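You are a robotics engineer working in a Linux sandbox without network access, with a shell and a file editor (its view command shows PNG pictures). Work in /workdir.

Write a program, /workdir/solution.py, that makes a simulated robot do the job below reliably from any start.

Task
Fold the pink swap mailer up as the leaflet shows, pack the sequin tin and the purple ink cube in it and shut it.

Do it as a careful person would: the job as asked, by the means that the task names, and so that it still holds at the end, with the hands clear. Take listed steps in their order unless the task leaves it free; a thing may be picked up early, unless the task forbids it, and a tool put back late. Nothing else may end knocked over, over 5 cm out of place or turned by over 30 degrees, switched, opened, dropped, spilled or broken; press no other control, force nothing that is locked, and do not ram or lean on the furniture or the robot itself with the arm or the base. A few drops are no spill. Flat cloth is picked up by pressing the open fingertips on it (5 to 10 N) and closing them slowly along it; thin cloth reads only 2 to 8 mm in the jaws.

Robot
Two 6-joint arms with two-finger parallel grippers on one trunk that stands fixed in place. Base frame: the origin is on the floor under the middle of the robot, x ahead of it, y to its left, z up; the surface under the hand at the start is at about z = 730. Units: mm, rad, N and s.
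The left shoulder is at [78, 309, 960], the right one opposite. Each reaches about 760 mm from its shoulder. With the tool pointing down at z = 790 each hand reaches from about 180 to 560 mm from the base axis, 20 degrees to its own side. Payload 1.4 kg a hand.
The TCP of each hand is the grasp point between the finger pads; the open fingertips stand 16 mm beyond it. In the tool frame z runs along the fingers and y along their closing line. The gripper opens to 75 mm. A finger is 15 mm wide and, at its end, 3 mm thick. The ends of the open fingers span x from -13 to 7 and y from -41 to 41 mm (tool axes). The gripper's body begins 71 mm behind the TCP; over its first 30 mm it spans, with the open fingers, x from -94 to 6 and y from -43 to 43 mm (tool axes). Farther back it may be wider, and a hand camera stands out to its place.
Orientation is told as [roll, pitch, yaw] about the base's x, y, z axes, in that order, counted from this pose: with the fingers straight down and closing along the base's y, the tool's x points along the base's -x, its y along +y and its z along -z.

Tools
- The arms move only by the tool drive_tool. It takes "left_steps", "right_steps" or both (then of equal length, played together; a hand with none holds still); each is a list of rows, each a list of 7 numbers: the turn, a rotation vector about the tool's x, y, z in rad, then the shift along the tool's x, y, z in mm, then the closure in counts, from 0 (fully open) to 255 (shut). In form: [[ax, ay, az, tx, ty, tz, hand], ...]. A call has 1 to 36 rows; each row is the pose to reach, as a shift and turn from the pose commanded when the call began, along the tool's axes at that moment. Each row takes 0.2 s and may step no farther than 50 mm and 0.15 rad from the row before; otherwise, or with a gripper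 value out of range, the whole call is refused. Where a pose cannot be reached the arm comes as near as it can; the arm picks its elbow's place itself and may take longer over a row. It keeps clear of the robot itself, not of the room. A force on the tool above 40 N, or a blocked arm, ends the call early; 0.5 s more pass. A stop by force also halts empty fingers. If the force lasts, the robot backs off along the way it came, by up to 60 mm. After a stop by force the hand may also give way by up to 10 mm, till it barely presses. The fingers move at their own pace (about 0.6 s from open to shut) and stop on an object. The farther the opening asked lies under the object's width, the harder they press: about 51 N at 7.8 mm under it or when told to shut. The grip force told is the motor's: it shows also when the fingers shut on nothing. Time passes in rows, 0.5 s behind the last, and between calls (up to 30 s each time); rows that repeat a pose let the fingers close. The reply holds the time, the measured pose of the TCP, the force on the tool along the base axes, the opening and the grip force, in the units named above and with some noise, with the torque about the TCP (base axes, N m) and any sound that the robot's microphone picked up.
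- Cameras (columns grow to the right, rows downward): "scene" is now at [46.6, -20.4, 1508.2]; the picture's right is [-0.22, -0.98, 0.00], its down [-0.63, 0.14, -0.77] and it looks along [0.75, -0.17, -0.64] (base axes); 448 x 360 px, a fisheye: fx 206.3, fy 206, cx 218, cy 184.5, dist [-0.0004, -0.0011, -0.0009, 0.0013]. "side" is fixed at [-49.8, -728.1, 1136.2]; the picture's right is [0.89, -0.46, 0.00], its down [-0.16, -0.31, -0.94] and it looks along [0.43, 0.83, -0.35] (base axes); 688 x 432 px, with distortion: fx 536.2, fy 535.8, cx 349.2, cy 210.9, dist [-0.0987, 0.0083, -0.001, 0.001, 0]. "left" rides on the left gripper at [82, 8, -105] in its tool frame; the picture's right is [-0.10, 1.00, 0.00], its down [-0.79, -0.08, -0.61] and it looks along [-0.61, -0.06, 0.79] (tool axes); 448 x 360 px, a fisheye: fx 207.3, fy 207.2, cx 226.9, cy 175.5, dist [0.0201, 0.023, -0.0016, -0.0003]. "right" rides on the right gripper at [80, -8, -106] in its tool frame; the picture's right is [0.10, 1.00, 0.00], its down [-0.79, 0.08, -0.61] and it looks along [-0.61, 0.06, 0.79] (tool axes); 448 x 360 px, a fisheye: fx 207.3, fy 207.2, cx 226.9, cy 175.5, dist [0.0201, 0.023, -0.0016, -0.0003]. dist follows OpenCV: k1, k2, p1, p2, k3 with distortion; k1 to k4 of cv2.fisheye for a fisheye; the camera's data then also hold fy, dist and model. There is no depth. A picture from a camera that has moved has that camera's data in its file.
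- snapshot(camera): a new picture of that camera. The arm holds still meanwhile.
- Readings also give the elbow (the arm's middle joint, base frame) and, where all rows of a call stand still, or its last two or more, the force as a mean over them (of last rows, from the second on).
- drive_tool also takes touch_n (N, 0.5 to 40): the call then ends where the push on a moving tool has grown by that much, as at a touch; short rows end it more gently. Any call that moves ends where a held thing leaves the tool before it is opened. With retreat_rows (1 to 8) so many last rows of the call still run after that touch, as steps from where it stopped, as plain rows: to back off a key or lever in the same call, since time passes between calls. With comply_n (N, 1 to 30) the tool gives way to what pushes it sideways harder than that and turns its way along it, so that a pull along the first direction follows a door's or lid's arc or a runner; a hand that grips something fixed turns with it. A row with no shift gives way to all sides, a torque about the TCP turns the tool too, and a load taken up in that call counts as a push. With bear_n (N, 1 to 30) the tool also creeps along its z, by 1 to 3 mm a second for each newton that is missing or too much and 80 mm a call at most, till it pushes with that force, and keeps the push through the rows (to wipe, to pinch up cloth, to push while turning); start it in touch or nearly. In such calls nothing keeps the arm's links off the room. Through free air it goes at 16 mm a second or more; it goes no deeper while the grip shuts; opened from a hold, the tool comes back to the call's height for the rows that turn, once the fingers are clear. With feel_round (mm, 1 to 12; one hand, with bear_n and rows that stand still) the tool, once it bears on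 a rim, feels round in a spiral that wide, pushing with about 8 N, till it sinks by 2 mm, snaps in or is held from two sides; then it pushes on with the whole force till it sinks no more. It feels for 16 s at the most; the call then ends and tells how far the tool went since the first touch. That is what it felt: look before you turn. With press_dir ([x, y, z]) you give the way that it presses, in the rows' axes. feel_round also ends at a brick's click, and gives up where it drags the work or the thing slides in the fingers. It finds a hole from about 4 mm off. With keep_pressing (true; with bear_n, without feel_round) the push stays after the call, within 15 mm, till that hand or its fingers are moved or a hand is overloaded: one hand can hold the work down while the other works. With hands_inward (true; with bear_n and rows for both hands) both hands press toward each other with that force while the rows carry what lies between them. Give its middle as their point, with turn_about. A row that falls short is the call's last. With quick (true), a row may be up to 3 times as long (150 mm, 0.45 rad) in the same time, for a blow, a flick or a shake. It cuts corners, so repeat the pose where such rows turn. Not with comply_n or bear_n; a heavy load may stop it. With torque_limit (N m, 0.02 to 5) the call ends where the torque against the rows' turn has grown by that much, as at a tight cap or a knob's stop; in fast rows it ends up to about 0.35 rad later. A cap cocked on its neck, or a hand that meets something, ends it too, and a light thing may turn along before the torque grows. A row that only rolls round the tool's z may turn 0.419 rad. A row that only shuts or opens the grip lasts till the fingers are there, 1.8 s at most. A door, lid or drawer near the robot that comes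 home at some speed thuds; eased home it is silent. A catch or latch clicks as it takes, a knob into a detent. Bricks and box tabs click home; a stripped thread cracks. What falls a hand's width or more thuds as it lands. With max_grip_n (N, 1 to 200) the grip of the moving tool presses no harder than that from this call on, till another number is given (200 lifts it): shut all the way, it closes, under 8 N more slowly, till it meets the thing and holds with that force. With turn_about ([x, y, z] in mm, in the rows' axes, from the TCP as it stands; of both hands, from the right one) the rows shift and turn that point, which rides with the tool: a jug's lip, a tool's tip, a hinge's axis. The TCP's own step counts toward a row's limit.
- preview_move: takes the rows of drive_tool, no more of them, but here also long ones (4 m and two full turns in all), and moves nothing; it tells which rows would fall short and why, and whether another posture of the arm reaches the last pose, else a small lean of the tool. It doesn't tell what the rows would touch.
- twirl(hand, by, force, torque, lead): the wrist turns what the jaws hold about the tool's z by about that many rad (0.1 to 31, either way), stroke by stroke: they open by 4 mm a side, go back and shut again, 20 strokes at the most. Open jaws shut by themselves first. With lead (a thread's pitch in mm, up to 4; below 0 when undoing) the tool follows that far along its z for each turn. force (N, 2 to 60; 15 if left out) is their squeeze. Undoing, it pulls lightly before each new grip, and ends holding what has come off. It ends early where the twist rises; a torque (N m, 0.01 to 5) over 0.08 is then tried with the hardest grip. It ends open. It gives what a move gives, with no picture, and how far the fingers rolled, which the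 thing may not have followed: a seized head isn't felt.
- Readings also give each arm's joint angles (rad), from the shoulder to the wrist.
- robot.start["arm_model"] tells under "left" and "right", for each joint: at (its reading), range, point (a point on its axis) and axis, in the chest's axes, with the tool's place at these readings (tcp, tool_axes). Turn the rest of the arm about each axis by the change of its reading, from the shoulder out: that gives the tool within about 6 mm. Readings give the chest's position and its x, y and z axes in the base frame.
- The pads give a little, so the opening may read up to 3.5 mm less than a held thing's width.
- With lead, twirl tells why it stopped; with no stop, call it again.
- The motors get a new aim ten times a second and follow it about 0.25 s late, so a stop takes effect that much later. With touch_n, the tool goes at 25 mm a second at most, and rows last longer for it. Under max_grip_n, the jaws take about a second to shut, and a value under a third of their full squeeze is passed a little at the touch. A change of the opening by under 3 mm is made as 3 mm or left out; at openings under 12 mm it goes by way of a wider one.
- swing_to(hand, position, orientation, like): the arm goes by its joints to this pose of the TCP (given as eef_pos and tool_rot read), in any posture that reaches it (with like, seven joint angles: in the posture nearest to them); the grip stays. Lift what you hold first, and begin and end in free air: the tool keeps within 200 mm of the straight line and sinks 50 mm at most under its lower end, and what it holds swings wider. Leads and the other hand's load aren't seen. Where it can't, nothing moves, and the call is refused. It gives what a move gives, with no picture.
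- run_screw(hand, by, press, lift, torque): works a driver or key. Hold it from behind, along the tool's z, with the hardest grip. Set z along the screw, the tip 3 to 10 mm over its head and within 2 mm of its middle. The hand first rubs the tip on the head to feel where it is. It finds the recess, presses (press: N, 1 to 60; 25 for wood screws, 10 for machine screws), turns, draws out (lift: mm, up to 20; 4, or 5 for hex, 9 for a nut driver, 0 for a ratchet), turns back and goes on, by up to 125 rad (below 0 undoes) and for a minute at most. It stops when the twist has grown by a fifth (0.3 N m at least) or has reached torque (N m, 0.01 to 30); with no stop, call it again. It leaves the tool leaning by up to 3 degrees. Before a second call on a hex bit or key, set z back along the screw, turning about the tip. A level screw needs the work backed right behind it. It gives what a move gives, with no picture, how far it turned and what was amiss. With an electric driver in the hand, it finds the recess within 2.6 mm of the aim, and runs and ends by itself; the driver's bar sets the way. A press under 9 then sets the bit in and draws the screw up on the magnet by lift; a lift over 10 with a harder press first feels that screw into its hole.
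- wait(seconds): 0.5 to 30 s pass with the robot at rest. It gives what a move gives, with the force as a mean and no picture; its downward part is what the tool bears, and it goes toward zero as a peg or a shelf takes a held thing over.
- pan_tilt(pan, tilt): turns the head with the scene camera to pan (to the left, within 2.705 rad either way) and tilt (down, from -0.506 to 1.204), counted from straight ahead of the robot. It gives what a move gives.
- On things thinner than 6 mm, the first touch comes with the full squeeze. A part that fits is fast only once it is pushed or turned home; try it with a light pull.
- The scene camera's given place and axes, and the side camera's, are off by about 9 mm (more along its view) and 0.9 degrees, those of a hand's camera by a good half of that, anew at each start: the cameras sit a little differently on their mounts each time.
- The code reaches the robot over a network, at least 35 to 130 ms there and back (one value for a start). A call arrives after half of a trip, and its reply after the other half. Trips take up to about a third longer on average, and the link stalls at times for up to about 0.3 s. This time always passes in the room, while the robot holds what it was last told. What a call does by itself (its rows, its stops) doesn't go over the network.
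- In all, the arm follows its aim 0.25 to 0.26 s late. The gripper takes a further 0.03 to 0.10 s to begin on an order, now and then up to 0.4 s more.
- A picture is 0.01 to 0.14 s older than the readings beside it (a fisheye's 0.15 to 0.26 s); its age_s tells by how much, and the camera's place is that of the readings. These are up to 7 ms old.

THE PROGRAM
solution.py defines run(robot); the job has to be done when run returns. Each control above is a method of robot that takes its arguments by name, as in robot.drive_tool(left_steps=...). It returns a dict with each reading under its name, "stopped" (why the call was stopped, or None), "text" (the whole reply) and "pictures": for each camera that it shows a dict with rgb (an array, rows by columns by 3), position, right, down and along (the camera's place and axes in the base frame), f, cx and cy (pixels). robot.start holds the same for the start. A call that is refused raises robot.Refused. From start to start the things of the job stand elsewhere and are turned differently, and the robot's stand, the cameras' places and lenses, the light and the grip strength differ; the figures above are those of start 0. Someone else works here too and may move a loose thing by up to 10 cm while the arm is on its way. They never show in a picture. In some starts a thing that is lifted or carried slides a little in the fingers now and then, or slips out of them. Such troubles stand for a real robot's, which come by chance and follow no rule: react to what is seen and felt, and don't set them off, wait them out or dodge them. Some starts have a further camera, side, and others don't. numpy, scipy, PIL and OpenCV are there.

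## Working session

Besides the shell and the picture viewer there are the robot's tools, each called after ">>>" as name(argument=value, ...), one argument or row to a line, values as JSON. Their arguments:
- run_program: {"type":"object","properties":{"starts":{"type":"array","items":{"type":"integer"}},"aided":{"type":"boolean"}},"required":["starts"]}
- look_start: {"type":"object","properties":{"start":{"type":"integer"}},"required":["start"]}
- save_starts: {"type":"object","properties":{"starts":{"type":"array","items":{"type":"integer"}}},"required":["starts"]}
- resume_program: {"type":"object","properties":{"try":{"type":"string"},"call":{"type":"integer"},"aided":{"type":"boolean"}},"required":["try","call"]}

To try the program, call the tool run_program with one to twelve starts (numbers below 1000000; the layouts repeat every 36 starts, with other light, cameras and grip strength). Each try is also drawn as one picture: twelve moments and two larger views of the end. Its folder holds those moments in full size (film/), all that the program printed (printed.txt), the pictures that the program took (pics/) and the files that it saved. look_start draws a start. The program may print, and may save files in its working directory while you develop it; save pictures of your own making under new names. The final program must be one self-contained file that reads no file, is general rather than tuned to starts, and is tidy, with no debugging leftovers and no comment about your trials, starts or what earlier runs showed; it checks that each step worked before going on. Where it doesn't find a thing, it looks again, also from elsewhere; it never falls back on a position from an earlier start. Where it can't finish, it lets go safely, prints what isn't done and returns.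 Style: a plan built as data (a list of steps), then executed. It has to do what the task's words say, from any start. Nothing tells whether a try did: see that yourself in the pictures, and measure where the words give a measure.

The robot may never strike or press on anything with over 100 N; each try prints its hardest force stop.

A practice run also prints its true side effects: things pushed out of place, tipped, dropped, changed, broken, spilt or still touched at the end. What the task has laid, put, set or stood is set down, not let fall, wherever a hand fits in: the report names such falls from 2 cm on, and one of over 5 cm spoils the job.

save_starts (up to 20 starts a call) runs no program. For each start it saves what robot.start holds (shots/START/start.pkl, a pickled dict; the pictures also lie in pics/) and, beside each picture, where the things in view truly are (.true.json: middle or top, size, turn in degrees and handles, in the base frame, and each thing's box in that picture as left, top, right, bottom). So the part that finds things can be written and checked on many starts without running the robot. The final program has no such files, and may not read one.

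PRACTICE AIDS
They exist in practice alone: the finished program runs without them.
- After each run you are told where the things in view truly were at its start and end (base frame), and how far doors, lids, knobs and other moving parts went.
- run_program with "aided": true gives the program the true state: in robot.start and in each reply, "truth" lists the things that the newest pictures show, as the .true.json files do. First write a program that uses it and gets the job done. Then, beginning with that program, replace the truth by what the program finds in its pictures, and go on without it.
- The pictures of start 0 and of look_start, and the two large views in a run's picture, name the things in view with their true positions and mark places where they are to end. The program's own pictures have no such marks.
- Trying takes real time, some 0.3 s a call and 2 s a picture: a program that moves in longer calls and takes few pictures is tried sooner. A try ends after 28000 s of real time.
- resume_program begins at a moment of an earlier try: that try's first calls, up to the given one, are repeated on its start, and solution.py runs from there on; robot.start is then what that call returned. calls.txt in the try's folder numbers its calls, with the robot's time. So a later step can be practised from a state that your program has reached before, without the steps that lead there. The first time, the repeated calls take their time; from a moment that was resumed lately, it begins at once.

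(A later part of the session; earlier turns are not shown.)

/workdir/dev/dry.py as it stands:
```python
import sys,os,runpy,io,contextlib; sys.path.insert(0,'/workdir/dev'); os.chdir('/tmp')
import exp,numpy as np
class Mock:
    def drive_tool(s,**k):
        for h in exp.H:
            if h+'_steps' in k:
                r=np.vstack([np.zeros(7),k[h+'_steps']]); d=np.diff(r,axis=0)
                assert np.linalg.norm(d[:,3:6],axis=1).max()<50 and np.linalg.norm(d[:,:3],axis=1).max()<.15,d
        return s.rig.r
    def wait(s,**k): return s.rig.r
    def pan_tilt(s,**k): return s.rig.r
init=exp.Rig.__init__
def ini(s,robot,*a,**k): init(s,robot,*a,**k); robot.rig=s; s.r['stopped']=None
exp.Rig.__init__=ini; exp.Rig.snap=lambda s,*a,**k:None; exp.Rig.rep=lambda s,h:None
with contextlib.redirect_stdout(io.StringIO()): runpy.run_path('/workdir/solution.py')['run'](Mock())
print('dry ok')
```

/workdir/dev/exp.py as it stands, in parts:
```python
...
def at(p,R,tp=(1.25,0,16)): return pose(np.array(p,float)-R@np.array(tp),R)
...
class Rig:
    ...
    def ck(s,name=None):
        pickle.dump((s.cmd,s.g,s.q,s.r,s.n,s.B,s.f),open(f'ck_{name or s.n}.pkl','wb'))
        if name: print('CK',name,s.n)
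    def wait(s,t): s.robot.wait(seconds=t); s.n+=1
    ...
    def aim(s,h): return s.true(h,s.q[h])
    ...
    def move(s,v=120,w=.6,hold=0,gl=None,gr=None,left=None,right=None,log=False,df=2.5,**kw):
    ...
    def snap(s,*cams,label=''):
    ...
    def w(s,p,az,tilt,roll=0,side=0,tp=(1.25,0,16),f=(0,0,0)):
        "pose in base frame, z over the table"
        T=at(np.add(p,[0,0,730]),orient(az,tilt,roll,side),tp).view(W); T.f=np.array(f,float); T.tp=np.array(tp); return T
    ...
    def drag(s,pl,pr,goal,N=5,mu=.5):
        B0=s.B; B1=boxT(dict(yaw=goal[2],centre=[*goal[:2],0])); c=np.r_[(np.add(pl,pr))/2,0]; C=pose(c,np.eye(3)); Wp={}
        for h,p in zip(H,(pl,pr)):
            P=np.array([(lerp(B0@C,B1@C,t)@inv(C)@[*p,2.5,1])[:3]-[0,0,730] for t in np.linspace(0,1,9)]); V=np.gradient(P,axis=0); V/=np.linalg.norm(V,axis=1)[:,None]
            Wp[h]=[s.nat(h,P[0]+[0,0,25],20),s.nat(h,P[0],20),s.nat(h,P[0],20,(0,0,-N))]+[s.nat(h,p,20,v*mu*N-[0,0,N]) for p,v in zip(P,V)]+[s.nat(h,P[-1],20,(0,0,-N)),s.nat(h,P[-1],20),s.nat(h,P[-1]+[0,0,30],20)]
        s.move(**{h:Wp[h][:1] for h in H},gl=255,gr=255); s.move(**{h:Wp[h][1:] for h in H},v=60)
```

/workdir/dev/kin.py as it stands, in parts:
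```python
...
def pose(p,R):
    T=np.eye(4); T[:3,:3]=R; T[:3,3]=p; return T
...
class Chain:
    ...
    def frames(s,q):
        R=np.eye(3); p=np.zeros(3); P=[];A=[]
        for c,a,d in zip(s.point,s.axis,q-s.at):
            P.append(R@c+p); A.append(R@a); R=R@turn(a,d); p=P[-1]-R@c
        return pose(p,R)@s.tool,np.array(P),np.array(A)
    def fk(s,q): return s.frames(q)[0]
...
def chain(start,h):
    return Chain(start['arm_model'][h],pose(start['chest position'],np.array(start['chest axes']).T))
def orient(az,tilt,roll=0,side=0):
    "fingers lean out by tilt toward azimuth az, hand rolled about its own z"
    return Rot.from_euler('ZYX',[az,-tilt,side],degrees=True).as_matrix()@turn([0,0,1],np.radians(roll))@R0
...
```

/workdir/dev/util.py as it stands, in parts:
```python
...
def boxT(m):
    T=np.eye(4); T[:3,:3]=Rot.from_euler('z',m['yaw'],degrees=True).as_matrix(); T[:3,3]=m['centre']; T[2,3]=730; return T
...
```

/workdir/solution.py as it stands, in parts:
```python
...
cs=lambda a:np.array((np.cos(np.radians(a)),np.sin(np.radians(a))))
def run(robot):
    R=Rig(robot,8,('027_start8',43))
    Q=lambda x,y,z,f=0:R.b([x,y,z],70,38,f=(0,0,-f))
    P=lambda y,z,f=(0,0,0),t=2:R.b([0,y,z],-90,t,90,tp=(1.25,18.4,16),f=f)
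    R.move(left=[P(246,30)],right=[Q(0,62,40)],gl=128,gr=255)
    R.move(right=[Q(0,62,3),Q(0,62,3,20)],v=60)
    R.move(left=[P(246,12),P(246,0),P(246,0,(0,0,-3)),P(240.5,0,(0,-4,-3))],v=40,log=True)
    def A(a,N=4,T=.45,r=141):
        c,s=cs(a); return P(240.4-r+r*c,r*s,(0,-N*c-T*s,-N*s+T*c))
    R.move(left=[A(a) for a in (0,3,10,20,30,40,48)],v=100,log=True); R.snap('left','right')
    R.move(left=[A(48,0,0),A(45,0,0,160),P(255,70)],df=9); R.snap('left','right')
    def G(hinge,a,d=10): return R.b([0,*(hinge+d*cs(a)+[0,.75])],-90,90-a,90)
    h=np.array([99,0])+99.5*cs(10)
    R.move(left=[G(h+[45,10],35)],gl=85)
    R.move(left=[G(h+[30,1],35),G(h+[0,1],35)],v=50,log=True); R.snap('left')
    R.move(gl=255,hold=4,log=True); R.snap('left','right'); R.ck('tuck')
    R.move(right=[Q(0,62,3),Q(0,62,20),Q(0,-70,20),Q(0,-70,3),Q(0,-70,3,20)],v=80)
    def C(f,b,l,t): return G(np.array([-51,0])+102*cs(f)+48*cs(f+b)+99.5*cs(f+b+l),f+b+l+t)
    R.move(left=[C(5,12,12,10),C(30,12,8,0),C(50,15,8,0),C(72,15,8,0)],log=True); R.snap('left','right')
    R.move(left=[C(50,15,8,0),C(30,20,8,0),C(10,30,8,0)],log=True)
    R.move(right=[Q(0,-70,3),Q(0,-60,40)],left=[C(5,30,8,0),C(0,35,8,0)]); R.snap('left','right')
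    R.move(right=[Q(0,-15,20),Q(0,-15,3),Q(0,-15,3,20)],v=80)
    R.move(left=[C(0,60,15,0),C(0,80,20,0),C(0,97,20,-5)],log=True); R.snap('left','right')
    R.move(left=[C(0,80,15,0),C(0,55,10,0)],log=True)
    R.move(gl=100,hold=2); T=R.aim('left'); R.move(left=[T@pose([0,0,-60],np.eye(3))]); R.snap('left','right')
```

```bash
cd /workdir && cat dev/cal3.py dev/util.py dev/fing.py; python3 - <<'E'
import sys; sys.path.insert(0,'/workdir/dev')
from exp import *
np.set_printoptions(precision=3,suppress=True,linewidth=150)
for st,h in ((8,'left'),(3,'right')):
    s0=pickle.load(open(f'/workdir/shots/{st}/start.pkl','rb')); K=chain(s0,h); F,P,A=K.frames(np.zeros(6)); print(F[:3]); print(np.c_[P,A,K.range],s0['chest position'])
E
```

```text
from tmpl import *
from kin import *
out=pickle.load(open('/tmp/cal1.pkl','rb'))
QM=np.array([0,.7,1.4,.7,1.57,0])
def gen(K,q,x,sg):
    R=np.eye(3);p=np.zeros(3);J=np.zeros((6,len(x)));cols=[]
    for j in range(6):
        c=K.point[j];a=K.axis[j];u=q[j]-QM[j]
        P=R@(c+x[9*j+3:9*j+6])+p
        R1=R@Rot.from_rotvec(x[9*j:9*j+3]).as_matrix()
        f=np.array([u,u*u/2,sg[j]])
        cols.append((P,R,R1@a,f))
        R=R1@turn(a,q[j]-K.at[j]+x[9*j+6:9*j+9]@f); p=P-R@c
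    F=pose(p,R)@K.tool; Rt=F[:3,:3]
    F=F@pose(x[57:60],Rot.from_rotvec(x[54:57]).as_matrix())
    for j,(P,R,a,f) in enumerate(cols):
        d=F[:3,3]-P
        J[:3,9*j:9*j+3]=R; J[3:,9*j:9*j+3]=np.cross(R.T,d).T; J[3:,9*j+3:9*j+6]=R
        J[:,9*j+6:9*j+9]=np.outer(np.r_[a,np.cross(a,d)],f)
    J[:3,54:57]=Rt;J[3:,57:60]=Rt
    return F,J
def prior(K,rot=.7,tr=3,gain=.015,quad=.01,lash=.001,base=8,tool=5):
    C=np.zeros((60,60))
    for j in range(6):
        C[9*j:9*j+3,9*j:9*j+3]=np.radians(rot)**2*np.eye(3)+np.radians([1.5,2,2,4,4,5][j])**2*np.outer(K.axis[j],K.axis[j])
        C[9*j+3:9*j+9,9*j+3:9*j+9]=np.diag(np.r_[[base if j==0 else tr]*3,gain,quad,lash]**2)
    C[54:,54:]=np.diag(np.r_[[.01]*3,[tool]*3]**2)
    return C
def meas(key):
    K,M,x0,D,Q,E,cam=out[key]; Z=[]
    for (i,q,Tm),(PP,mm,nn,e) in zip(D,E):
        F=Tm@inv(M); ok=abs(e)<1.2
        f=lambda d:((proj(cam,PP,delta(F,d)@M)-mm)*nn).sum(1)[ok]
        A=np.array([(f(d)-f(0*d))/1e-4 for d in np.eye(6)*1e-4]).T
        Z.append((q,np.sign(q-Q[i-1]) if i else 0*q,F,np.linalg.inv(A.T@A)))
    return K,M,Z
def solve(K,Z,C,n=(1.5,.3,.001)):
    x=np.zeros(60)
    for it in range(4):
        A=[];b=[];ld=0
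        for q,sg,Fm,S in Z:
            F,J=gen(K,q,x,sg); e=np.r_[rotvec(Fm[:3,:3]@F[:3,:3].T),Fm[:3,3]-F[:3,3]]
            L=np.linalg.inv(np.linalg.cholesky(S*n[0]**2+np.diag([n[2]]*3+[n[1]]*3)**2)); ld-=2*np.log(np.diag(L)).sum()
            A.append(L@J);b.append(L@(e+J@x))
        A=np.vstack(A);b=np.concatenate(b); G=A@C@A.T+np.eye(len(b))
        x=C@A.T@np.linalg.solve(G,b)
    return x,b@np.linalg.solve(G,b)+np.linalg.slogdet(G)[1]+ld
if __name__=='__main__':
    MS={k:meas(k) for k in out}
    hp=dict(rot=.7,tr=3,gain=.015,quad=.01,lash=.001,base=8,tool=5); n=[1.5,.3,.001]
    def ev(hp,n): return sum(solve(K,Z,prior(K,**hp),n)[1] for K,M,Z in MS.values())
    best=ev(hp,n);print(best)
    for it in range(3):
        for k in list(hp)+[0,1,2]:
            for f in (.55,1.6):
                h2=dict(hp);n2=list(n)
                if k in hp:h2[k]*=f
                else:n2[k]*=f
                e=ev(h2,n2)
                if e<best: best,hp,n=e,h2,n2;break
        print(best,hp,n)
    cal={}
    for key,(K,M,Z) in MS.items():
        for m in (3,6,10,20,30):
            x,_=solve(K,Z[:m],prior(K,**hp),n)
            e=np.array([Fm[:3,3]-gen(K,q,x,sg)[0][:3,3] for q,sg,Fm,S in Z[20:]]);print(key,m,np.sqrt((e**2).mean(0)))
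        cal[key]=(x,M)
        print(np.round(x[:54].reshape(6,9)*np.r_[[57.3]*3,1,1,1,[57.3]*3],1),x[54:])
    pickle.dump(cal,open('cal.pkl','wb'))
import numpy as np, cv2, json, glob, pickle
from scipy.spatial.transform import Rotation as Rot
np.set_printoptions(precision=2,suppress=True,linewidth=200)
def loadpic(path):
    c=json.load(open(path.replace('.png','.json')))
    c={k:(np.array(v) if isinstance(v,list) else v) for k,v in c.items()}
    c['rgb']=cv2.imread(path)[:,:,::-1].copy()
    return c
def camT(c):
    T=np.eye(4); M=np.array([c['right'],c['down'],c['along']]).T
    u,_,v=np.linalg.svd(M); T[:3,:3]=u@v; T[:3,3]=c['position']; return T
def projc(c,P):
    P=np.asarray(P,float); x,y,z=P[...,0],P[...,1],P[...,2]; k=c['dist']
    if c['model']=='fisheye':
        r=np.hypot(x,y)+1e-9; t=np.arctan2(r,z); t2=t*t
        d=t*(1+t2*(k[0]+t2*(k[1]+t2*(k[2]+t2*k[3]))))/r
        u,v=x*d,y*d
    else:
        a,b=x/z,y/z; r2=a*a+b*b; d=1+r2*(k[0]+r2*(k[1]+r2*k[4]))
        u=a*d+2*k[2]*a*b+k[3]*(r2+2*a*a); v=b*d+k[2]*(r2+2*b*b)+2*k[3]*a*b
    return np.stack([c['f']*u+c['cx'],c['fy']*v+c['cy']],-1)
def proj(c,P,T=None):
    T=camT(c) if T is None else T
    return projc(c,(np.asarray(P,float)-T[:3,3])@T[:3,:3])
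def rayc(c,uv):
    uv=np.asarray(uv,float).reshape(-1,2); K=np.array([[c['f'],0,c['cx']],[0,c['fy'],c['cy']],[0,0,1]])
    if c['model']=='fisheye':
        a=(uv-[c['cx'],c['cy']])/[c['f'],c['fy']]; d=np.linalg.norm(a,axis=1)+1e-12; t=d.copy(); k=c['dist']
        for _ in range(20): t2=t*t; t=d/(1+t2*(k[0]+t2*(k[1]+t2*(k[2]+t2*k[3]))))
        return np.c_[a/d[:,None]*np.sin(t)[:,None],np.cos(t)]
    a=cv2.undistortPoints(uv[:,None],K,c['dist'])[:,0]; a=np.c_[a,np.ones(len(a))]
    return a/np.linalg.norm(a,axis=1)[:,None]
def onplane(c,uv,z,T=None):
    T=camT(c) if T is None else T
    d=rayc(c,uv)@T[:3,:3].T
    return T[:3,3]+d*((z-T[2,3])/d[:,2])[:,None]
def truth(s):
    T={}
    for f in glob.glob(f'/workdir/shots/{s}/pics/*.true.json'):
        for t in json.load(open(f))['things']: T[t['name']]=t
    return T
def boxT(m):
    T=np.eye(4); T[:3,:3]=Rot.from_euler('z',m['yaw'],degrees=True).as_matrix(); T[:3,3]=m['centre']; T[2,3]=730; return T
def rect(c,B,xr,yr,s,z=0,T=None):
    X,Y=np.meshgrid(np.arange(xr[0],xr[1],1/s),np.arange(yr[1],yr[0],-1/s))
    P=np.stack([X,Y,0*X+z],-1)@B[:3,:3].T+B[:3,3]
    uv=proj(c,P,T).astype(np.float32)
    return cv2.remap(c['rgb'],uv[...,0],uv[...,1],cv2.INTER_CUBIC)
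def save(n,im): cv2.imwrite(n,np.ascontiguousarray(im[:,:,::-1]) if im.ndim==3 else im)
def grid(ims,n):
    ims=list(ims)
    h=max(i.shape[0] for i in ims); w=max(i.shape[1] for i in ims)
    ims=[np.pad(i,((0,h-i.shape[0]),(0,w-i.shape[1]),(0,0))) for i in ims]
    while len(ims)%n: ims.append(0*ims[0])
    return np.vstack([np.hstack(ims[i:i+n]) for i in range(0,len(ims),n)])
from tmpl import *
from kin import *
def finger_pts(gap,prof):
    g=gap/2; P=[];N=[]
    xf,xb,t0,t1,t2,zt=prof
    for s in (1,-1):
        for z in np.linspace(13,-9,8): P.append([xf,s*(g+t0+(16-z)/28*(t1-t0)),z]);N.append([0,s,0.17])
        for z in np.linspace(-18,-44,8): P.append([xf,s*(g+t1+(-12-z)/40*(t2-t1)),z]);N.append([0,s,0.4])
        for z in np.linspace(13,2,8): P.append([xb-(16-z)*.95,s*g,z]);N.append([0,-s,0])
        for y in (.8,1.,1.2,1.4): P.append([xf,s*(g+y),zt]);N.append([0,0,1])
    return np.array(P),np.array(N)
def fitfing(c,M,gap,prof=(6.5,-4,2.5,7.7,24.6,16)):
    P,N=finger_pts(gap,prof); v=cv2.GaussianBlur(c['rgb'].astype(np.float32).mean(2),(0,0),.5); x=np.zeros(6)
    tip=N[:,2]==1
    for it,w in enumerate((9,5,10,3,3)):
        T=delta(M,x)
        uv=proj(c,P,T); tg=np.where((N[:,2]==0)[:,None],[.95,0,1],np.cross([1,0,0],N)); t=proj(c,P+tg*.1,T)-uv; n=np.c_[t[:,1],-t[:,0]]; n/=np.linalg.norm(n,axis=1)[:,None]
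        n*=np.sign(((proj(c,P+N*.1,T)-uv)*n).sum(1))[:,None]
        s=np.arange(-w-2,w+2.01,0.25); q=uv[:,None]+s[None,:,None]*n[:,None]
        a=map_coordinates(v,[q[...,1],q[...,0]],order=1)
        g=a[:,12:-4]-a[:,4:-12]; g[a[:,:-16]>90]=0
        k=g.argmax(1); ok=(g.max(1)>15)&(~tip|(it>1))
        wt=np.clip(g-.6*g.max(1)[:,None],0,None)*(abs(np.arange(g.shape[1])-k[:,None])<8)+1e-9
        m=uv+((wt*s[8:-8]).sum(1)/wt.sum(1))[:,None]*n
        r=least_squares(lambda x:np.r_[((proj(c,P,delta(M,x))-m)*n).sum(1)[ok],x/[.002,.002,.002,8,8,8]],x,x_scale=[.01]*3+[3]*3,loss='soft_l1',f_scale=.5)
        x=r.x
    e=((proj(c,P,delta(M,x))-m)*n).sum(1); e[~ok]=np.nan
    return x,e
if __name__=='__main__':
    X=[];E=[]
    for s in range(36):
        d=pickle.load(open(f'../shots/{s}/start.pkl','rb'))
        for h in ('left','right'):
            c=d['pictures'][h]; M=inv(pose(d[h+'_eef_pos'],rpy(d[h+'_tool_rot'])))@camT(c)
            x,e=fitfing(c,M,d[h+'_finger_gap']); X.append(x);E.append(e)
            if s in (2,8): print(s,h,x[:3]*57.3,x[3:],np.nanstd(e))
    X=np.array(X);X[:,:3]*=57.3
    print(X[::2].mean(0),X[1::2].mean(0),X.std(0)); print(np.nanmedian(E,0).reshape(2,-1)); print(np.sort(np.nanstd(E,1))[::6])
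[[   1.      -0.      -0.      64.206]
 [  -0.      -0.      -1.     133.849]
 [   0.       1.      -0.    1542.973]]
[[  60.16   300.188  919.1      0.       0.      -1.      -2.583    3.019]
 [  80.174  300.182  960.       0.       1.       0.      -1.536    2.059]
 [  80.147  300.127 1223.992    0.       1.      -0.       0.035    3.054]
 [  20.192  300.221 1469.042    0.       1.      -0.      -1.536    1.536]
 [ -19.252  300.232 1542.966   -1.       0.      -0.       0.035    3.107]
 [  20.185  264.847 1542.916    0.       1.       0.      -2.059    2.059]] [0.1, 0.2, 960.0]
[[   1.      -0.       0.      63.95 ]
 [  -0.      -0.       1.    -133.888]
 [  -0.      -1.      -0.    1543.071]]
[[  59.84  -300.212  919.2      0.       0.       1.      -2.583    3.019]
 [  79.812 -300.2    960.1      0.       1.       0.      -1.536    2.059]
 [  79.876 -300.208 1224.088    0.       1.      -0.       0.035    3.054]
 [  19.867 -300.16  1469.047    0.       1.       0.      -1.536    1.536]
 [ -19.696 -300.167 1543.061    1.      -0.      -0.       0.035    3.107]
 [  19.841 -264.884 1543.125    0.       1.      -0.      -2.059    2.059]] [-0.1, -0.2, 960.1]
```

```bash
cd /workdir && cat >> dev/kin.py <<'E'
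LIM=np.array([[-2.5,2.5],[-1.536,2.059],[.035,3.054],[-1.536,1.536],[.035,3.107],[-2.059,2.059]])
def aik(h,T):
    "closed form, right-arm convention for both arms"
    T=np.asarray(T); R=T[...,:3,:3]; w=T[...,:3,3]+R@[-44,0,-166.]-[60,300 if h=='left' else -300,960]
    q1=np.arctan2(w[...,1],w[...,0]); c,s=np.cos(q1)[...,None],np.sin(q1)[...,None]
    X,Y,Z=c*R[...,0,:]+s*R[...,1,:],c*R[...,1,:]-s*R[...,0,:],R[...,2,:]
    q5=np.arccos(np.clip(Y[...,2],-1,1)); ph=np.arctan2(X[...,2],Z[...,2])%(2*np.pi); q6=np.arctan2(Y[...,0],Y[...,1])
    r=np.hypot(w[...,0],w[...,1])-20-74*np.sin(ph); z=w[...,2]-74*np.cos(ph)
    k=(r*r+z*z-264**2-252.2**2)/(2*264*252.2); e=np.arccos(np.clip(k,-1,1))
    q2=np.arctan2(r,z)-np.arctan2(252.2*np.sin(e),264+252.2*np.cos(e)); q3=e+np.arctan2(60,245)
    q=np.stack([q1,q2,q3,ph-q2-q3,q5,q6],-1)
    return q,np.minimum(np.minimum(q-LIM[:,0],LIM[:,1]-q).min(-1),np.where(k<1,e-.2,1-k-.2))
E
cat > /tmp/f1.py <<'E'
import sys; sys.path.insert(0,'/workdir/dev')
from exp import *
s0=pickle.load(open(f'/workdir/shots/3/start.pkl','rb'))
for h in H:
    K=chain(s0,h); q=np.array([.3,.5,1.3,.6,1.1,.7]); print(aik(h,K.fk(q)))
def b(p,az,t,r): return at(p,orient(az,t,r))
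PS=[('left',b([0,265,0],-90,2,90)),('left',b([0,190,105],-90,2,90)),('left',b([0,245,30],-90,55,90)),('left',b([0,0,250],-90,-5,90)),('left',b([55,90,20],-90,45,90)),('left',b([55,20,25],-90,35,90)),('right',b([68,-120,45],90,55,-90)),('right',b([68,-75,20],90,55,-90)),('right',b([68,-51,30],90,0,-90))]
for cx in (370,420,470):
  for cy in (-140,-80,-20):
    for yaw in (-15,0,15,30):
        B=boxT(dict(yaw=yaw,centre=[cx,cy,0])); m=np.array([aik(h,B@T)[1] for h,T in PS])
        if m.min()>-.15: print(cx,cy,yaw,m)
E
python3 /tmp/f1.py
```

```text
(array([-0.3 ,  0.5 ,  1.3 ,  0.6 ,  2.04, -0.7 ]), np.float64(0.859035540801474))
(array([0.3, 0.5, 1.3, 0.6, 1.1, 0.7]), np.float64(0.8602507157625596))
```

```bash
cd /workdir && sed -i 's/if m.min()>-.15: print/if cy==-80: print/; s/for yaw in (-15,0,15,30)/for yaw in (0,15,30,45)/' /tmp/f1.py && python3 /tmp/f1.py | tail -12
```

```text
370 -80 0 [ 0.99  0.59  0.58 -0.77  0.82  0.92  0.59  0.58  0.64]
370 -80 15 [ 0.83  0.69  0.52 -0.72  0.94  1.13  0.13  0.4   0.57]
370 -80 30 [ 0.57  0.75  0.04 -0.65  0.7   0.87 -0.58 -0.4   0.5 ]
370 -80 45 [ 0.45  0.47 -1.1  -0.57  0.48  0.6  -1.06 -0.83  0.45]
420 -80 0 [ 0.85  0.47  0.58 -1.05  0.81  0.52  0.53  0.58  0.44]
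420 -80 15 [ 1.05  0.61  0.61 -1.    0.92  0.95 -0.44 -0.31  0.21]
420 -80 30 [ 0.77  0.69  0.23 -0.93  0.91  0.93 -1.03 -0.83 -0.23]
420 -80 45 [ 0.61  0.58 -0.45 -0.85  0.67  0.66 -1.54 -1.29 -0.29]
470 -80 0 [ 0.69  0.29  0.58 -1.36  0.39 -0.3  -0.09  0.22 -0.33]
470 -80 15 [ 0.93  0.49  0.61 -1.32  0.9   0.57 -0.87 -0.73 -0.49]
470 -80 30 [ 0.99  0.61  0.43 -1.25  1.02  0.97 -1.51 -1.3  -0.59]
470 -80 45 [ 0.72  0.67  0.   -1.16  0.74  0.71 -2.06 -1.78 -0.65]
```

```bash
cd /workdir && python3 - <<'E'
s=open('solution.py').read()
s=s.replace("    Q=lambda","    R.drag([0,170],[0,-70],(385,-50,18)); R.B=boxT(dict(yaw=5,centre=[386,-40,0])); R.snap('left','right'); R.ck('flat')\n    Q=lambda")
s=s.replace("C(30,12,8,0),C(50,15,8,0),C(72,15,8,0)]","C(30,8,5,0),C(45,8,5,0),C(58,8,3,0)]").replace("C(50,15,8,0),C(30,20,8,0)","C(45,10,8,0),C(30,20,8,0)")
open('solution.py','w').write(s)
E
python3 dev/dry.py
```

```text
Traceback (most recent call last):
  File "/workdir/dev/dry.py", line 15, in <module>
    with contextlib.redirect_stdout(io.StringIO()): runpy.run_path('/workdir/solution.py')['run'](Mock())
                                                    ~~~~~~~~~~~~~~~~~~~~~~~~~~~~~~~~~~~~~~~~~~~~~^^^^^^^^
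  File "/workdir/solution.py", line 27, in run
    R.move(left=[C(0,60,15,0),C(0,80,20,0),C(0,97,20,-5)],log=True); R.snap('left','right')
    ~~~~~~^^^^^^^^^^^^^^^^^^^^^^^^^^^^^^^^^^^^^^^^^^^^^^^^^^^^^^^^^
  File "/workdir/dev/exp.py", line 50, in move
    s.q[h]=s.ik(h,lerp(P[i],P[i+1],k/n),s.q[h])
           ~~~~^^^^^^^^^^^^^^^^^^^^^^^^^^^^^^^^
  File "/workdir/dev/exp.py", line 36, in ik
    if e>.5: raise RuntimeError(f'no ik {h} {T[:3,3]} {q} {e}')
             ^^^^^^^^^^^^^^^^^^^^^^^^^^^^^^^^^^^^^^^^^^^^^^^^^^
RuntimeError: no ik left [382.45  14.93 899.6 ] [0.64 0.94 0.79 1.54 1.56 0.63] 3.7276565237043355
```

```bash
cd /workdir && python3 - <<'E'
s=open('solution.py').read()
s=s.replace("def G(hinge,a,d=10): return R.b([0,*(hinge+d*cs(a)+[0,.75])],-90,90-a,90)","def G(hinge,a,d=10,p=0): return R.b([0,*(hinge+d*cs(a)+[0,.75])],-90,90-a,90,f=(0,*p*cs(a+8)))")
s=s.replace("def C(f,b,l,t):","def C(f,b,l,t,p=0):").replace("f+b+l+t)","f+b+l+t,p=p)")
s=s.replace("C(30,8,5,0),C(45,8,5,0),C(58,8,3,0)]","C(30,8,5,0,2),C(45,8,5,0,3),C(58,8,3,0,4)]").replace("C(0,60,15,0),C(0,80,20,0),C(0,97,20,-5)","C(0,55,12,0,3),C(0,72,12,-5,4),C(0,88,12,-12,4)")
open('solution.py','w').write(s)
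E
python3 dev/dry.py
```

```text
Traceback (most recent call last):
  File "/workdir/dev/dry.py", line 15, in <module>
    with contextlib.redirect_stdout(io.StringIO()): runpy.run_path('/workdir/solution.py')['run'](Mock())
                                                    ~~~~~~~~~~~~~~~~~~~~~~~~~~~~~~~~~~~~~~~~~~~~~^^^^^^^^
  File "/workdir/solution.py", line 28, in run
    R.move(left=[C(0,80,15,0),C(0,55,10,0)],log=True)
    ~~~~~~^^^^^^^^^^^^^^^^^^^^^^^^^^^^^^^^^^^^^^^^^^^
  File "/workdir/dev/exp.py", line 50, in move
    s.q[h]=s.ik(h,lerp(P[i],P[i+1],k/n),s.q[h])
           ~~~~^^^^^^^^^^^^^^^^^^^^^^^^^^^^^^^^
  File "/workdir/dev/exp.py", line 36, in ik
    if e>.5: raise RuntimeError(f'no ik {h} {T[:3,3]} {q} {e}')
             ^^^^^^^^^^^^^^^^^^^^^^^^^^^^^^^^^^^^^^^^^^^^^^^^^^
RuntimeError: no ik left [383.55   2.3  902.87] [0.65 0.96 0.74 1.54 1.53 0.64] 5.024082356587372
```

```bash
cd /workdir && sed -i 's/C(0,80,15,0),C(0,55,10,0)/C(0,70,10,-5),C(0,45,10,0)/' solution.py && python3 dev/dry.py
```

```text
dry ok
```

>>> resume_program(
  try="027_start8",
  call=43,
  aided=true,
)

```text
start 8: the program crashed; ended at 121 s after 28 calls; force stops 0; side effects: swap box is still touched; swap box flap is still touched; picture: runs/036_start8/film.png
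truly, at the start (base frame, mm): pink swap mailer middle [347.0, 42.0, 731.0], turned -96.0 degrees; sequin tin middle [397.0, -184.0, 739.0], turned -117.0 degrees; pink swap mailer inside top [351.0, 42.0, 732.0], turned -96.0 degrees; purple ink cube middle [545.0, 195.0, 739.0], turned 31.0 degrees; pink swap mailer right inner wall middle [331.0, -114.0, 731.0], turned to -0.0 degrees (shut 90.0, open 0.0); pink swap mailer right wall top middle [334.0, -88.0, 731.0], turned to -0.0 degrees (shut 90.0, open 0.0); pink swap mailer right outer wall middle [336.0, -62.0, 731.0], turned to -0.0 degrees (shut 90.0, open 0.0); pink swap mailer left inner wall middle [363.0, 198.0, 731.0], turned to -0.0 degrees (shut 90.0, open 0.0); pink swap mailer left wall top middle [360.0, 173.0, 731.0], turned to -0.0 degrees (shut 90.0, open 0.0); pink swap mailer right front ear middle [264.0, -50.0, 731.0], turned to -0.0 degrees (shut 90.0, open 0.0); pink swap mailer left outer wall middle [357.0, 147.0, 731.0], turned to -0.0 degrees (shut 90.0, open 0.0); pink swap mailer left front ear middle [284.0, 149.0, 731.0], turned to -0.0 degrees (shut 90.0, open 0.0); pink swap mailer right back ear middle [410.0, -65.0, 731.0], turned to 0.0 degrees (shut 90.0, open 0.0); pink swap mailer left back ear middle [430.0, 134.0, 731.0], turned to 0.0 degrees (shut 90.0, open 0.0); pink swap mailer front wall middle [273.0, 50.0, 731.0], turned to 0.0 degrees (shut 90.0, open 0.0); pink swap mailer right lid wing middle [488.0, -63.0, 731.0], turned to 0.0 degrees (shut 90.0, open 0.0)
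truly, at the end (base frame, mm): pink swap mailer middle [384.0, -73.0, 734.0], turned 0.0 degrees; sequin tin middle [561.0, -282.0, 739.0], turned -117.0 degrees; pink swap mailer inside top [384.0, -69.0, 735.0], turned 0.0 degrees; purple ink cube middle [499.0, 342.0, 739.0], turned 42.0 degrees; pink swap mailer tuck flap middle [384.0, 108.0, 841.0], turned to -0.9 degrees (shut 90.0, open 0.0); pink swap mailer front wall middle [385.0, -147.0, 736.0], turned to 16.8 degrees (shut 90.0, open 0.0); pink swap mailer lid middle [384.0, 57.0, 792.0], turned to 19.9 degrees (shut 90.0, open 0.0); pink swap mailer back wall middle [384.0, 0.0, 747.0], turned to 20.7 degrees (shut 90.0, open 0.0); pink swap mailer left outer wall middle [279.0, -74.0, 734.0], turned to 0.6 degrees (shut 90.0, open 0.0); pink swap mailer left front ear middle [284.0, -146.0, 736.0], turned to 0.0 degrees (shut 90.0, open 0.0); pink swap mailer right outer wall middle [489.0, -73.0, 734.0], turned to 0.5 degrees (shut 90.0, open 0.0); pink swap mailer right front ear middle [485.0, -145.0, 736.0], turned to 0.1 degrees (shut 90.0, open 0.0); pink swap mailer left lid wing middle [294.0, 58.0, 793.0], turned to 0.0 degrees (shut 90.0, open 0.0); pink swap mailer right lid wing middle [474.0, 59.0, 793.0], turned to 0.1 degrees (shut 90.0, open 0.0); pink swap mailer left wall top middle [253.0, -74.0, 735.0], turned to 0.0 degrees (shut 90.0, open 0.0); pink swap mailer left back ear middle [284.0, -2.0, 747.0], turned to 0.1 degrees (shut 90.0, open 0.0)
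truly, parts that move: pink swap mailer right inner wall turns from 90 (shut) to 0 (open) degrees: -0 at the start, -0 to 0.1 on the way, 0.1 at the end; pink swap mailer right wall top turns from 90 (shut) to 0 (open) degrees: -0 at the start, -0 to -0 on the way, -0 at the end; pink swap mailer right outer wall turns from 90 (shut) to 0 (open) degrees: -0 at the start, -0 to 0.6 on the way, 0.5 at the end; pink swap mailer left inner wall turns from 90 (shut) to 0 (open) degrees: -0 at the start, -0 to -0 on the way, -0 at the end; pink swap mailer left wall top turns from 90 (shut) to 0 (open) degrees: -0 at the start, -0 to -0 on the way, 0 at the end; pink swap mailer right front ear turns from 90 (shut) to 0 (open) degrees: -0 at the start, -0 to 0.1 on the way, 0.1 at the end; pink swap mailer left outer wall turns from 90 (shut) to 0 (open) degrees: -0 at the start, -0 to 0.6 on the way, 0.6 at the end; pink swap mailer left front ear turns from 90 (shut) to 0 (open) degrees: -0 at the start, -0 to -0 on the way, 0 at the end
47  ([383.0, -41.0, 731.0], 1.0, 0) 
CK flat 47
  l aim [  0.  240.5  -0. ] dev [ 0.9 -2.2  0. ] [-1.1 -0.2 -0.2] F [-1.2  3.8  1.4] gap 37.5
  l aim [  0.  193.7 104.8] dev [  2.2 -14.   -8.9] [-3.2 -0.4 -0.3] F [ 0.   0.1 -0.4] gap 37.0
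53  ([383.0, -41.0, 731.0], 1.0, 0) L=3
56  ([383.0, -41.0, 731.0], 1.0, 0) L=3
  l aim [ -0.  205.2  24.8] dev [-0.6  2.3 -2. ] [ 0.5 -0.1  0.2] F [ 1.3  0.2 -0.4] gap 50.0
59  ([383.0, -41.0, 731.0], 1.0, 0) L=6
  l aim [ -0.  205.2  24.8] dev [-0.9  0.9 -0.7] [-0.2  0.4  0.5] F [0.6 2.  0. ] gap 1.0
62  ([383.0, -41.0, 731.0], 1.0, 0) L=10 TF=24
CK tuck 62
  l aim [ -0.   61.8 233.3] dev [1.2 1.3 0. ] [-0.4 -0.3  0.1] F [-2.7  0.3 -5.7] gap 1.0
66  ([383.0, -66.0, 775.0], 0.0, 60) BW=3 FW=59 L=5
  l aim [  0.  159.5 130.7] dev [-2.8  7.1  2.3] [1.3 0.2 0.5] F [1.6 1.3 1.8] gap 1.0
70  ([384.0, -76.0, 740.0], 0.0, 10) BW=6 FW=16 L=24 TF=2
Traceback (most recent call last):
  File "solution.py", line 27, in run
    R.move(left=[C(0,55,12,0,3),C(0,72,12,-5,4),C(0,88,12,-12,4)],log=True); R.snap('left','right')
    ~~~~~~^^^^^^^^^^^^^^^^^^^^^^^^^^^^^^^^^^^^^^^^^^^^^^^^^^^^^^^^^^^^^^^^^
  File "/workdir/dev/exp.py", line 50, in move
    s.q[h]=s.ik(h,lerp(P[i],P[i+1],k/n),s.q[h])
           ~~~~^^^^^^^^^^^^^^^^^^^^^^^^^^^^^^^^
  File "/workdir/dev/exp.py", line 36, in ik
    if e>.5: raise RuntimeError(f'no ik {h} {T[:3,3]} {q} {e}')
             ^^^^^^^^^^^^^^^^^^^^^^^^^^^^^^^^^^^^^^^^^^^^^^^^^^
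RuntimeError: no ik left [385.25 -39.7  902.69] [0.71 1.18 0.27 1.54 1.48 0.61] 92.32187208515312
```

View /workdir/dev/sheet.jpg

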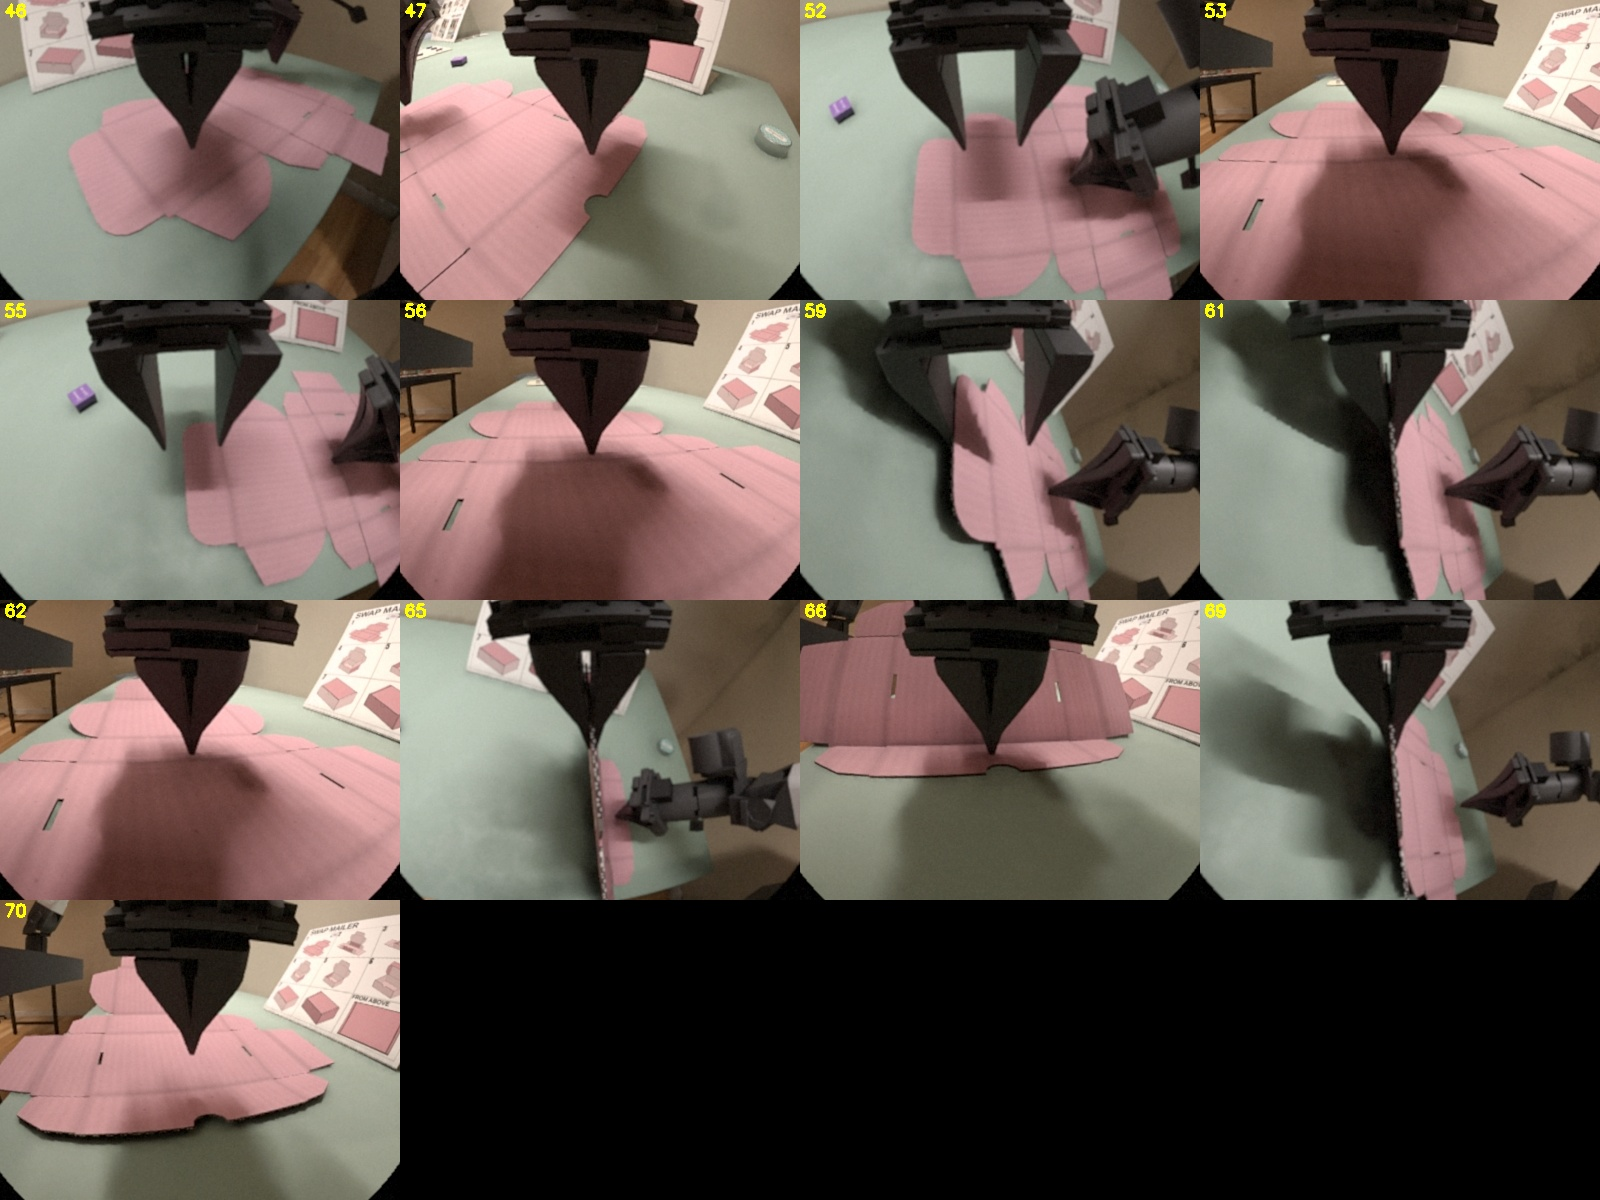

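```bash
cd /workdir
cat > solution.py <<'E'
import sys; sys.path.insert(0,'/workdir/dev')
from exp import *
cs=lambda a:np.array((np.cos(np.radians(a)),np.sin(np.radians(a))))
def run(robot):
    R=Rig(robot,8,('036_start8',70)); R.B=boxT(dict(yaw=0,centre=[395,-10,0]))
    Q=lambda x,y,z,f=0:R.b([x,y,z],70,38,f=(0,0,-f))
    def G(hinge,a,d=10,p=0): return R.b([0,*(hinge+d*cs(a)+[0,.75])],-90,90-a,90,f=(0,*p*cs(a+8)))
    def C(f,b,l,t,p=0): return G(np.array([-51,0])+102*cs(f)+48*cs(f+b)+99.5*cs(f+b+l),f+b+l+t,p=p)
    R.move(left=[C(0,5,15,15)]); R.snap('right')
    R.move(right=[Q(0,10,30),Q(0,10,3),Q(0,10,3,20)],v=80)
    R.move(left=[C(0,30,12,0,2),C(0,55,12,0,3),C(0,72,12,-5,4),C(0,88,12,-12,4)],log=True); R.snap('left','right')
    R.move(left=[C(0,70,10,-5),C(0,45,10,0)],log=True)
    R.move(gl=100,hold=2); T=R.aim('left'); R.move(left=[T@pose([0,0,-60],np.eye(3))]); R.snap('left','right'); R.ck('back')
    def F(w,r,off=0,x=68,lean=None,f=(0,0,0)):
        c,s=cs(w); return R.b([x,-51-r*c,r*s+1],90,90-w if lean is None else lean,-90,tp=(1.25,off,16),f=f)
    R.move(right=[Q(0,10,3),Q(0,0,50),F(25,80,-15,lean=55)]); R.move(gr=153,gl=255)
    R.move(right=[F(2,58,-15,lean=55),F(4,33,-15,lean=55)],v=40); R.snap('right')
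    R.move(right=[F(35,24)],gr=255,hold=3,v=30,log=True); R.snap('right')
    def S(w,r=38,off=3,lean=45,k=1):
        c,s=cs(w); F=k*(20+.75*w)/r; return R.b([58,51+r*c+off*s,r*s-off*c+1],-90,lean,90,f=(0,-F*s,F*c))
    R.move(left=[R.b([58,230,120],-90,55,90),R.b([58,215,20],-90,58,90),S(25,r=55,lean=58,k=0)]); R.snap('left','right')
    B=R.B
    for ws in ((45,60,80,95),(110,125,137),(145,)):
        R.move(left=[S(w,lean=np.interp(w,[60,130],[58,35])) for w in ws],right=[F(35,24,f=(0,2,-2)) for w in ws],log=True); R.snap('left','right'); R.B=B
    R.wait(20); R.snap('right'); R.B=B
    R.move(left=[S(120,k=.3),S(90,k=0),S(70,r=70,k=0,lean=55),R.b([58,200,60],-90,50,90)],right=[F(35,24)]*4); R.snap('left','right'); R.ck('over')
E
python3 dev/dry.py
```

```text
dry ok
```

>>> resume_program(
  try="036_start8",
  call=70,
  aided=true,
)

```text
start 8: the program ran to its end; ended at 173 s after 34 calls; force stops 0; side effects: swap box front is still touched; swap box right front ear is still touched; picture: runs/037_start8/film.png
truly, at the start (base frame, mm): pink swap mailer middle [347.0, 42.0, 731.0], turned -96.0 degrees; sequin tin middle [397.0, -184.0, 739.0], turned -117.0 degrees; pink swap mailer inside top [351.0, 42.0, 732.0], turned -96.0 degrees; purple ink cube middle [545.0, 195.0, 739.0], turned 31.0 degrees; pink swap mailer right inner wall middle [331.0, -114.0, 731.0], turned to -0.0 degrees (shut 90.0, open 0.0); pink swap mailer right wall top middle [334.0, -88.0, 731.0], turned to -0.0 degrees (shut 90.0, open 0.0); pink swap mailer right outer wall middle [336.0, -62.0, 731.0], turned to -0.0 degrees (shut 90.0, open 0.0); pink swap mailer left inner wall middle [363.0, 198.0, 731.0], turned to -0.0 degrees (shut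 90.0, open 0.0); pink swap mailer left wall top middle [360.0, 173.0, 731.0], turned to -0.0 degrees (shut 90.0, open 0.0); pink swap mailer right front ear middle [264.0, -50.0, 731.0], turned to -0.0 degrees (shut 90.0, open 0.0); pink swap mailer left outer wall middle [357.0, 147.0, 731.0], turned to -0.0 degrees (shut 90.0, open 0.0); pink swap mailer left front ear middle [284.0, 149.0, 731.0], turned to -0.0 degrees (shut 90.0, open 0.0); pink swap mailer right back ear middle [410.0, -65.0, 731.0], turned to 0.0 degrees (shut 90.0, open 0.0); pink swap mailer left back ear middle [430.0, 134.0, 731.0], turned to 0.0 degrees (shut 90.0, open 0.0); pink swap mailer front wall middle [273.0, 50.0, 731.0], turned to 0.0 degrees (shut 90.0, open 0.0); pink swap mailer right lid wing middle [488.0, -63.0, 731.0], turned to 0.0 degrees (shut 90.0, open 0.0)
truly, at the end (base frame, mm): pink swap mailer middle [397.0, -3.0, 732.0], turned 1.0 degrees; sequin tin middle [561.0, -282.0, 739.0], turned -117.0 degrees; pink swap mailer inside top [397.0, 1.0, 733.0], turned 1.0 degrees; purple ink cube middle [499.0, 342.0, 739.0], turned 42.0 degrees; pink swap mailer right front ear middle [498.0, -72.0, 746.0], turned to -0.0 degrees (shut 90.0, open 0.0); pink swap mailer front wall middle [397.0, -74.0, 747.0], turned to 32.8 degrees (shut 90.0, open 0.0); pink swap mailer tuck flap middle [396.0, 162.0, 853.0], turned to -1.2 degrees (shut 90.0, open 0.0); pink swap mailer right lid wing middle [486.0, 120.0, 799.0], turned to 0.8 degrees (shut 90.0, open 0.0); pink swap mailer right outer wall middle [502.0, -2.0, 732.0], turned to 0.6 degrees (shut 90.0, open 0.0); pink swap mailer lid middle [396.0, 118.0, 797.0], turned to 18.9 degrees (shut 90.0, open 0.0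); pink swap mailer right wall top middle [528.0, -2.0, 732.0], turned to 0.0 degrees (shut 90.0, open 0.0); pink swap mailer right inner wall middle [554.0, -2.0, 733.0], turned to 0.1 degrees (shut 90.0, open 0.0); pink swap mailer right back ear middle [496.0, 67.0, 744.0], turned to 1.0 degrees (shut 90.0, open 0.0); pink swap mailer back wall middle [396.0, 68.0, 745.0], turned to 34.7 degrees (shut 90.0, open 0.0); pink swap mailer left lid wing middle [306.0, 119.0, 799.0], turned to 0.0 degrees (shut 90.0, open 0.0); pink swap mailer left front ear middle [297.0, -74.0, 746.0], turned to 0.1 degrees (shut 90.0, open 0.0)
truly, parts that move: pink swap mailer right inner wall turns from 90 (shut) to 0 (open) degrees: -0 at the start, -0 to 0.1 on the way, 0.1 at the end; pink swap mailer right wall top turns from 90 (shut) to 0 (open) degrees: -0 at the start, -0 to -0 on the way, 0 at the end; pink swap mailer right outer wall turns from 90 (shut) to 0 (open) degrees: -0 at the start, -0 to 0.9 on the way, 0.6 at the end; pink swap mailer left inner wall turns from 90 (shut) to 0 (open) degrees: -0 at the start, -0 to -0 on the way, 0 at the end; pink swap mailer left wall top turns from 90 (shut) to 0 (open) degrees: -0 at the start, -0 to -0 on the way, 0 at the end; pink swap mailer right front ear turns from 90 (shut) to 0 (open) degrees: -0 at the start, -0.1 to 0.1 on the way, -0 at the end; pink swap mailer left outer wall turns from 90 (shut) to 0 (open) degrees: -0 at the start, -0 to 0.7 on the way, 0.4 at the end; pink swap mailer left front ear turns from 90 (shut) to 0 (open) degrees: -0 at the start, -0 to 0.1 on the way, 0.1 at the end
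72  ([394.0, -12.0, 733.0], 0.0, 2) BW=3 FW=16 L=22 TF=10
  l aim [ -0.   35.8 156.7] dev [-1.5  8.2  0.6] [ 1.1  0.2 -0.2] F [-3.1  3.2 -5.1] gap 1.0
76  ([394.0, -12.0, 731.0], 0.0, 0) BW=80 FW=16 L=18 TF=-9
  l aim [  0.  147.7 124.4] dev [-0.9  0.7 -0.1] [ 0.3 -0.   0.1] F [ 0.5 -0.5  0. ] gap 1.0
81  ([394.0, -12.0, 731.0], 0.0, 0) BW=34 FW=16 L=18 TF=-1
CK back 81
85  ([394.0, -11.0, 731.0], 0.0, 0) BW=34 FW=17 L=18 TF=-1
  r aim [ 68.  -70.7  14.8] dev [ 1.6 -0.2  1.7] [ 0.5 -0.4  0.1] F [ 0.7 -0.4 -0.3] gap 1.5
87  ([395.0, -7.0, 732.0], 0.0, 1) BW=32 FW=33 L=17 TF=-1
90  ([395.0, -7.0, 732.0], 0.0, 1) BW=33 FW=33 L=17 TF=-1
  l aim [58.  50.7 39.1] dev [-1.5  4.6 -3.3] [0.3 0.4 0.5] F [ 0.   2.1 -0.3] gap 0.0
  r aim [ 68.  -70.7  14.8] dev [0.6 0.2 0.3] [ 0.  -0.5  0.2] F [-0.5 -1.3  2.6] gap 1.5
93  ([395.0, -6.0, 746.0], 1.0, 18) BW=46 FW=52 L=17 TF=-1
  l aim [58.  25.3 29.1] dev [  0.1  22.8 -12.3] [3.7 0.5 1.2] F [-1.6  6.2  1.4] gap 0.0
  r aim [ 68.  -70.7  14.8] dev [ 1.8 -3.2  0. ] [-0.1 -0.3 -0.2] F [-0.7 -3.7  2.6] gap 1.5
96  ([397.0, -8.0, 743.0], 0.0, 13) BW=62 FW=47 L=18 TF=-1
  l aim [58.  21.6 25.3] dev [  0.2  27.4 -14.5] [4.9 0.4 1.1] F [-1.5  7.1  0.9] gap 0.0
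  r aim [ 68.  -70.7  14.8] dev [ 2.1 -3.   0.3] [ 0.  -0.4 -0.2] F [ 0.4 -4.2  2.2] gap 1.5
99  ([397.0, -8.0, 739.0], 0.0, 9) BW=67 FW=43 L=18 TF=-1
101  ([397.0, -8.0, 739.0], 0.0, 9) BW=67 FW=43 L=18 TF=-1
104  ([397.0, -3.0, 732.0], 1.0, 1) BW=34 FW=32 L=18 RBE=1 TF=-1
CK over 104
```

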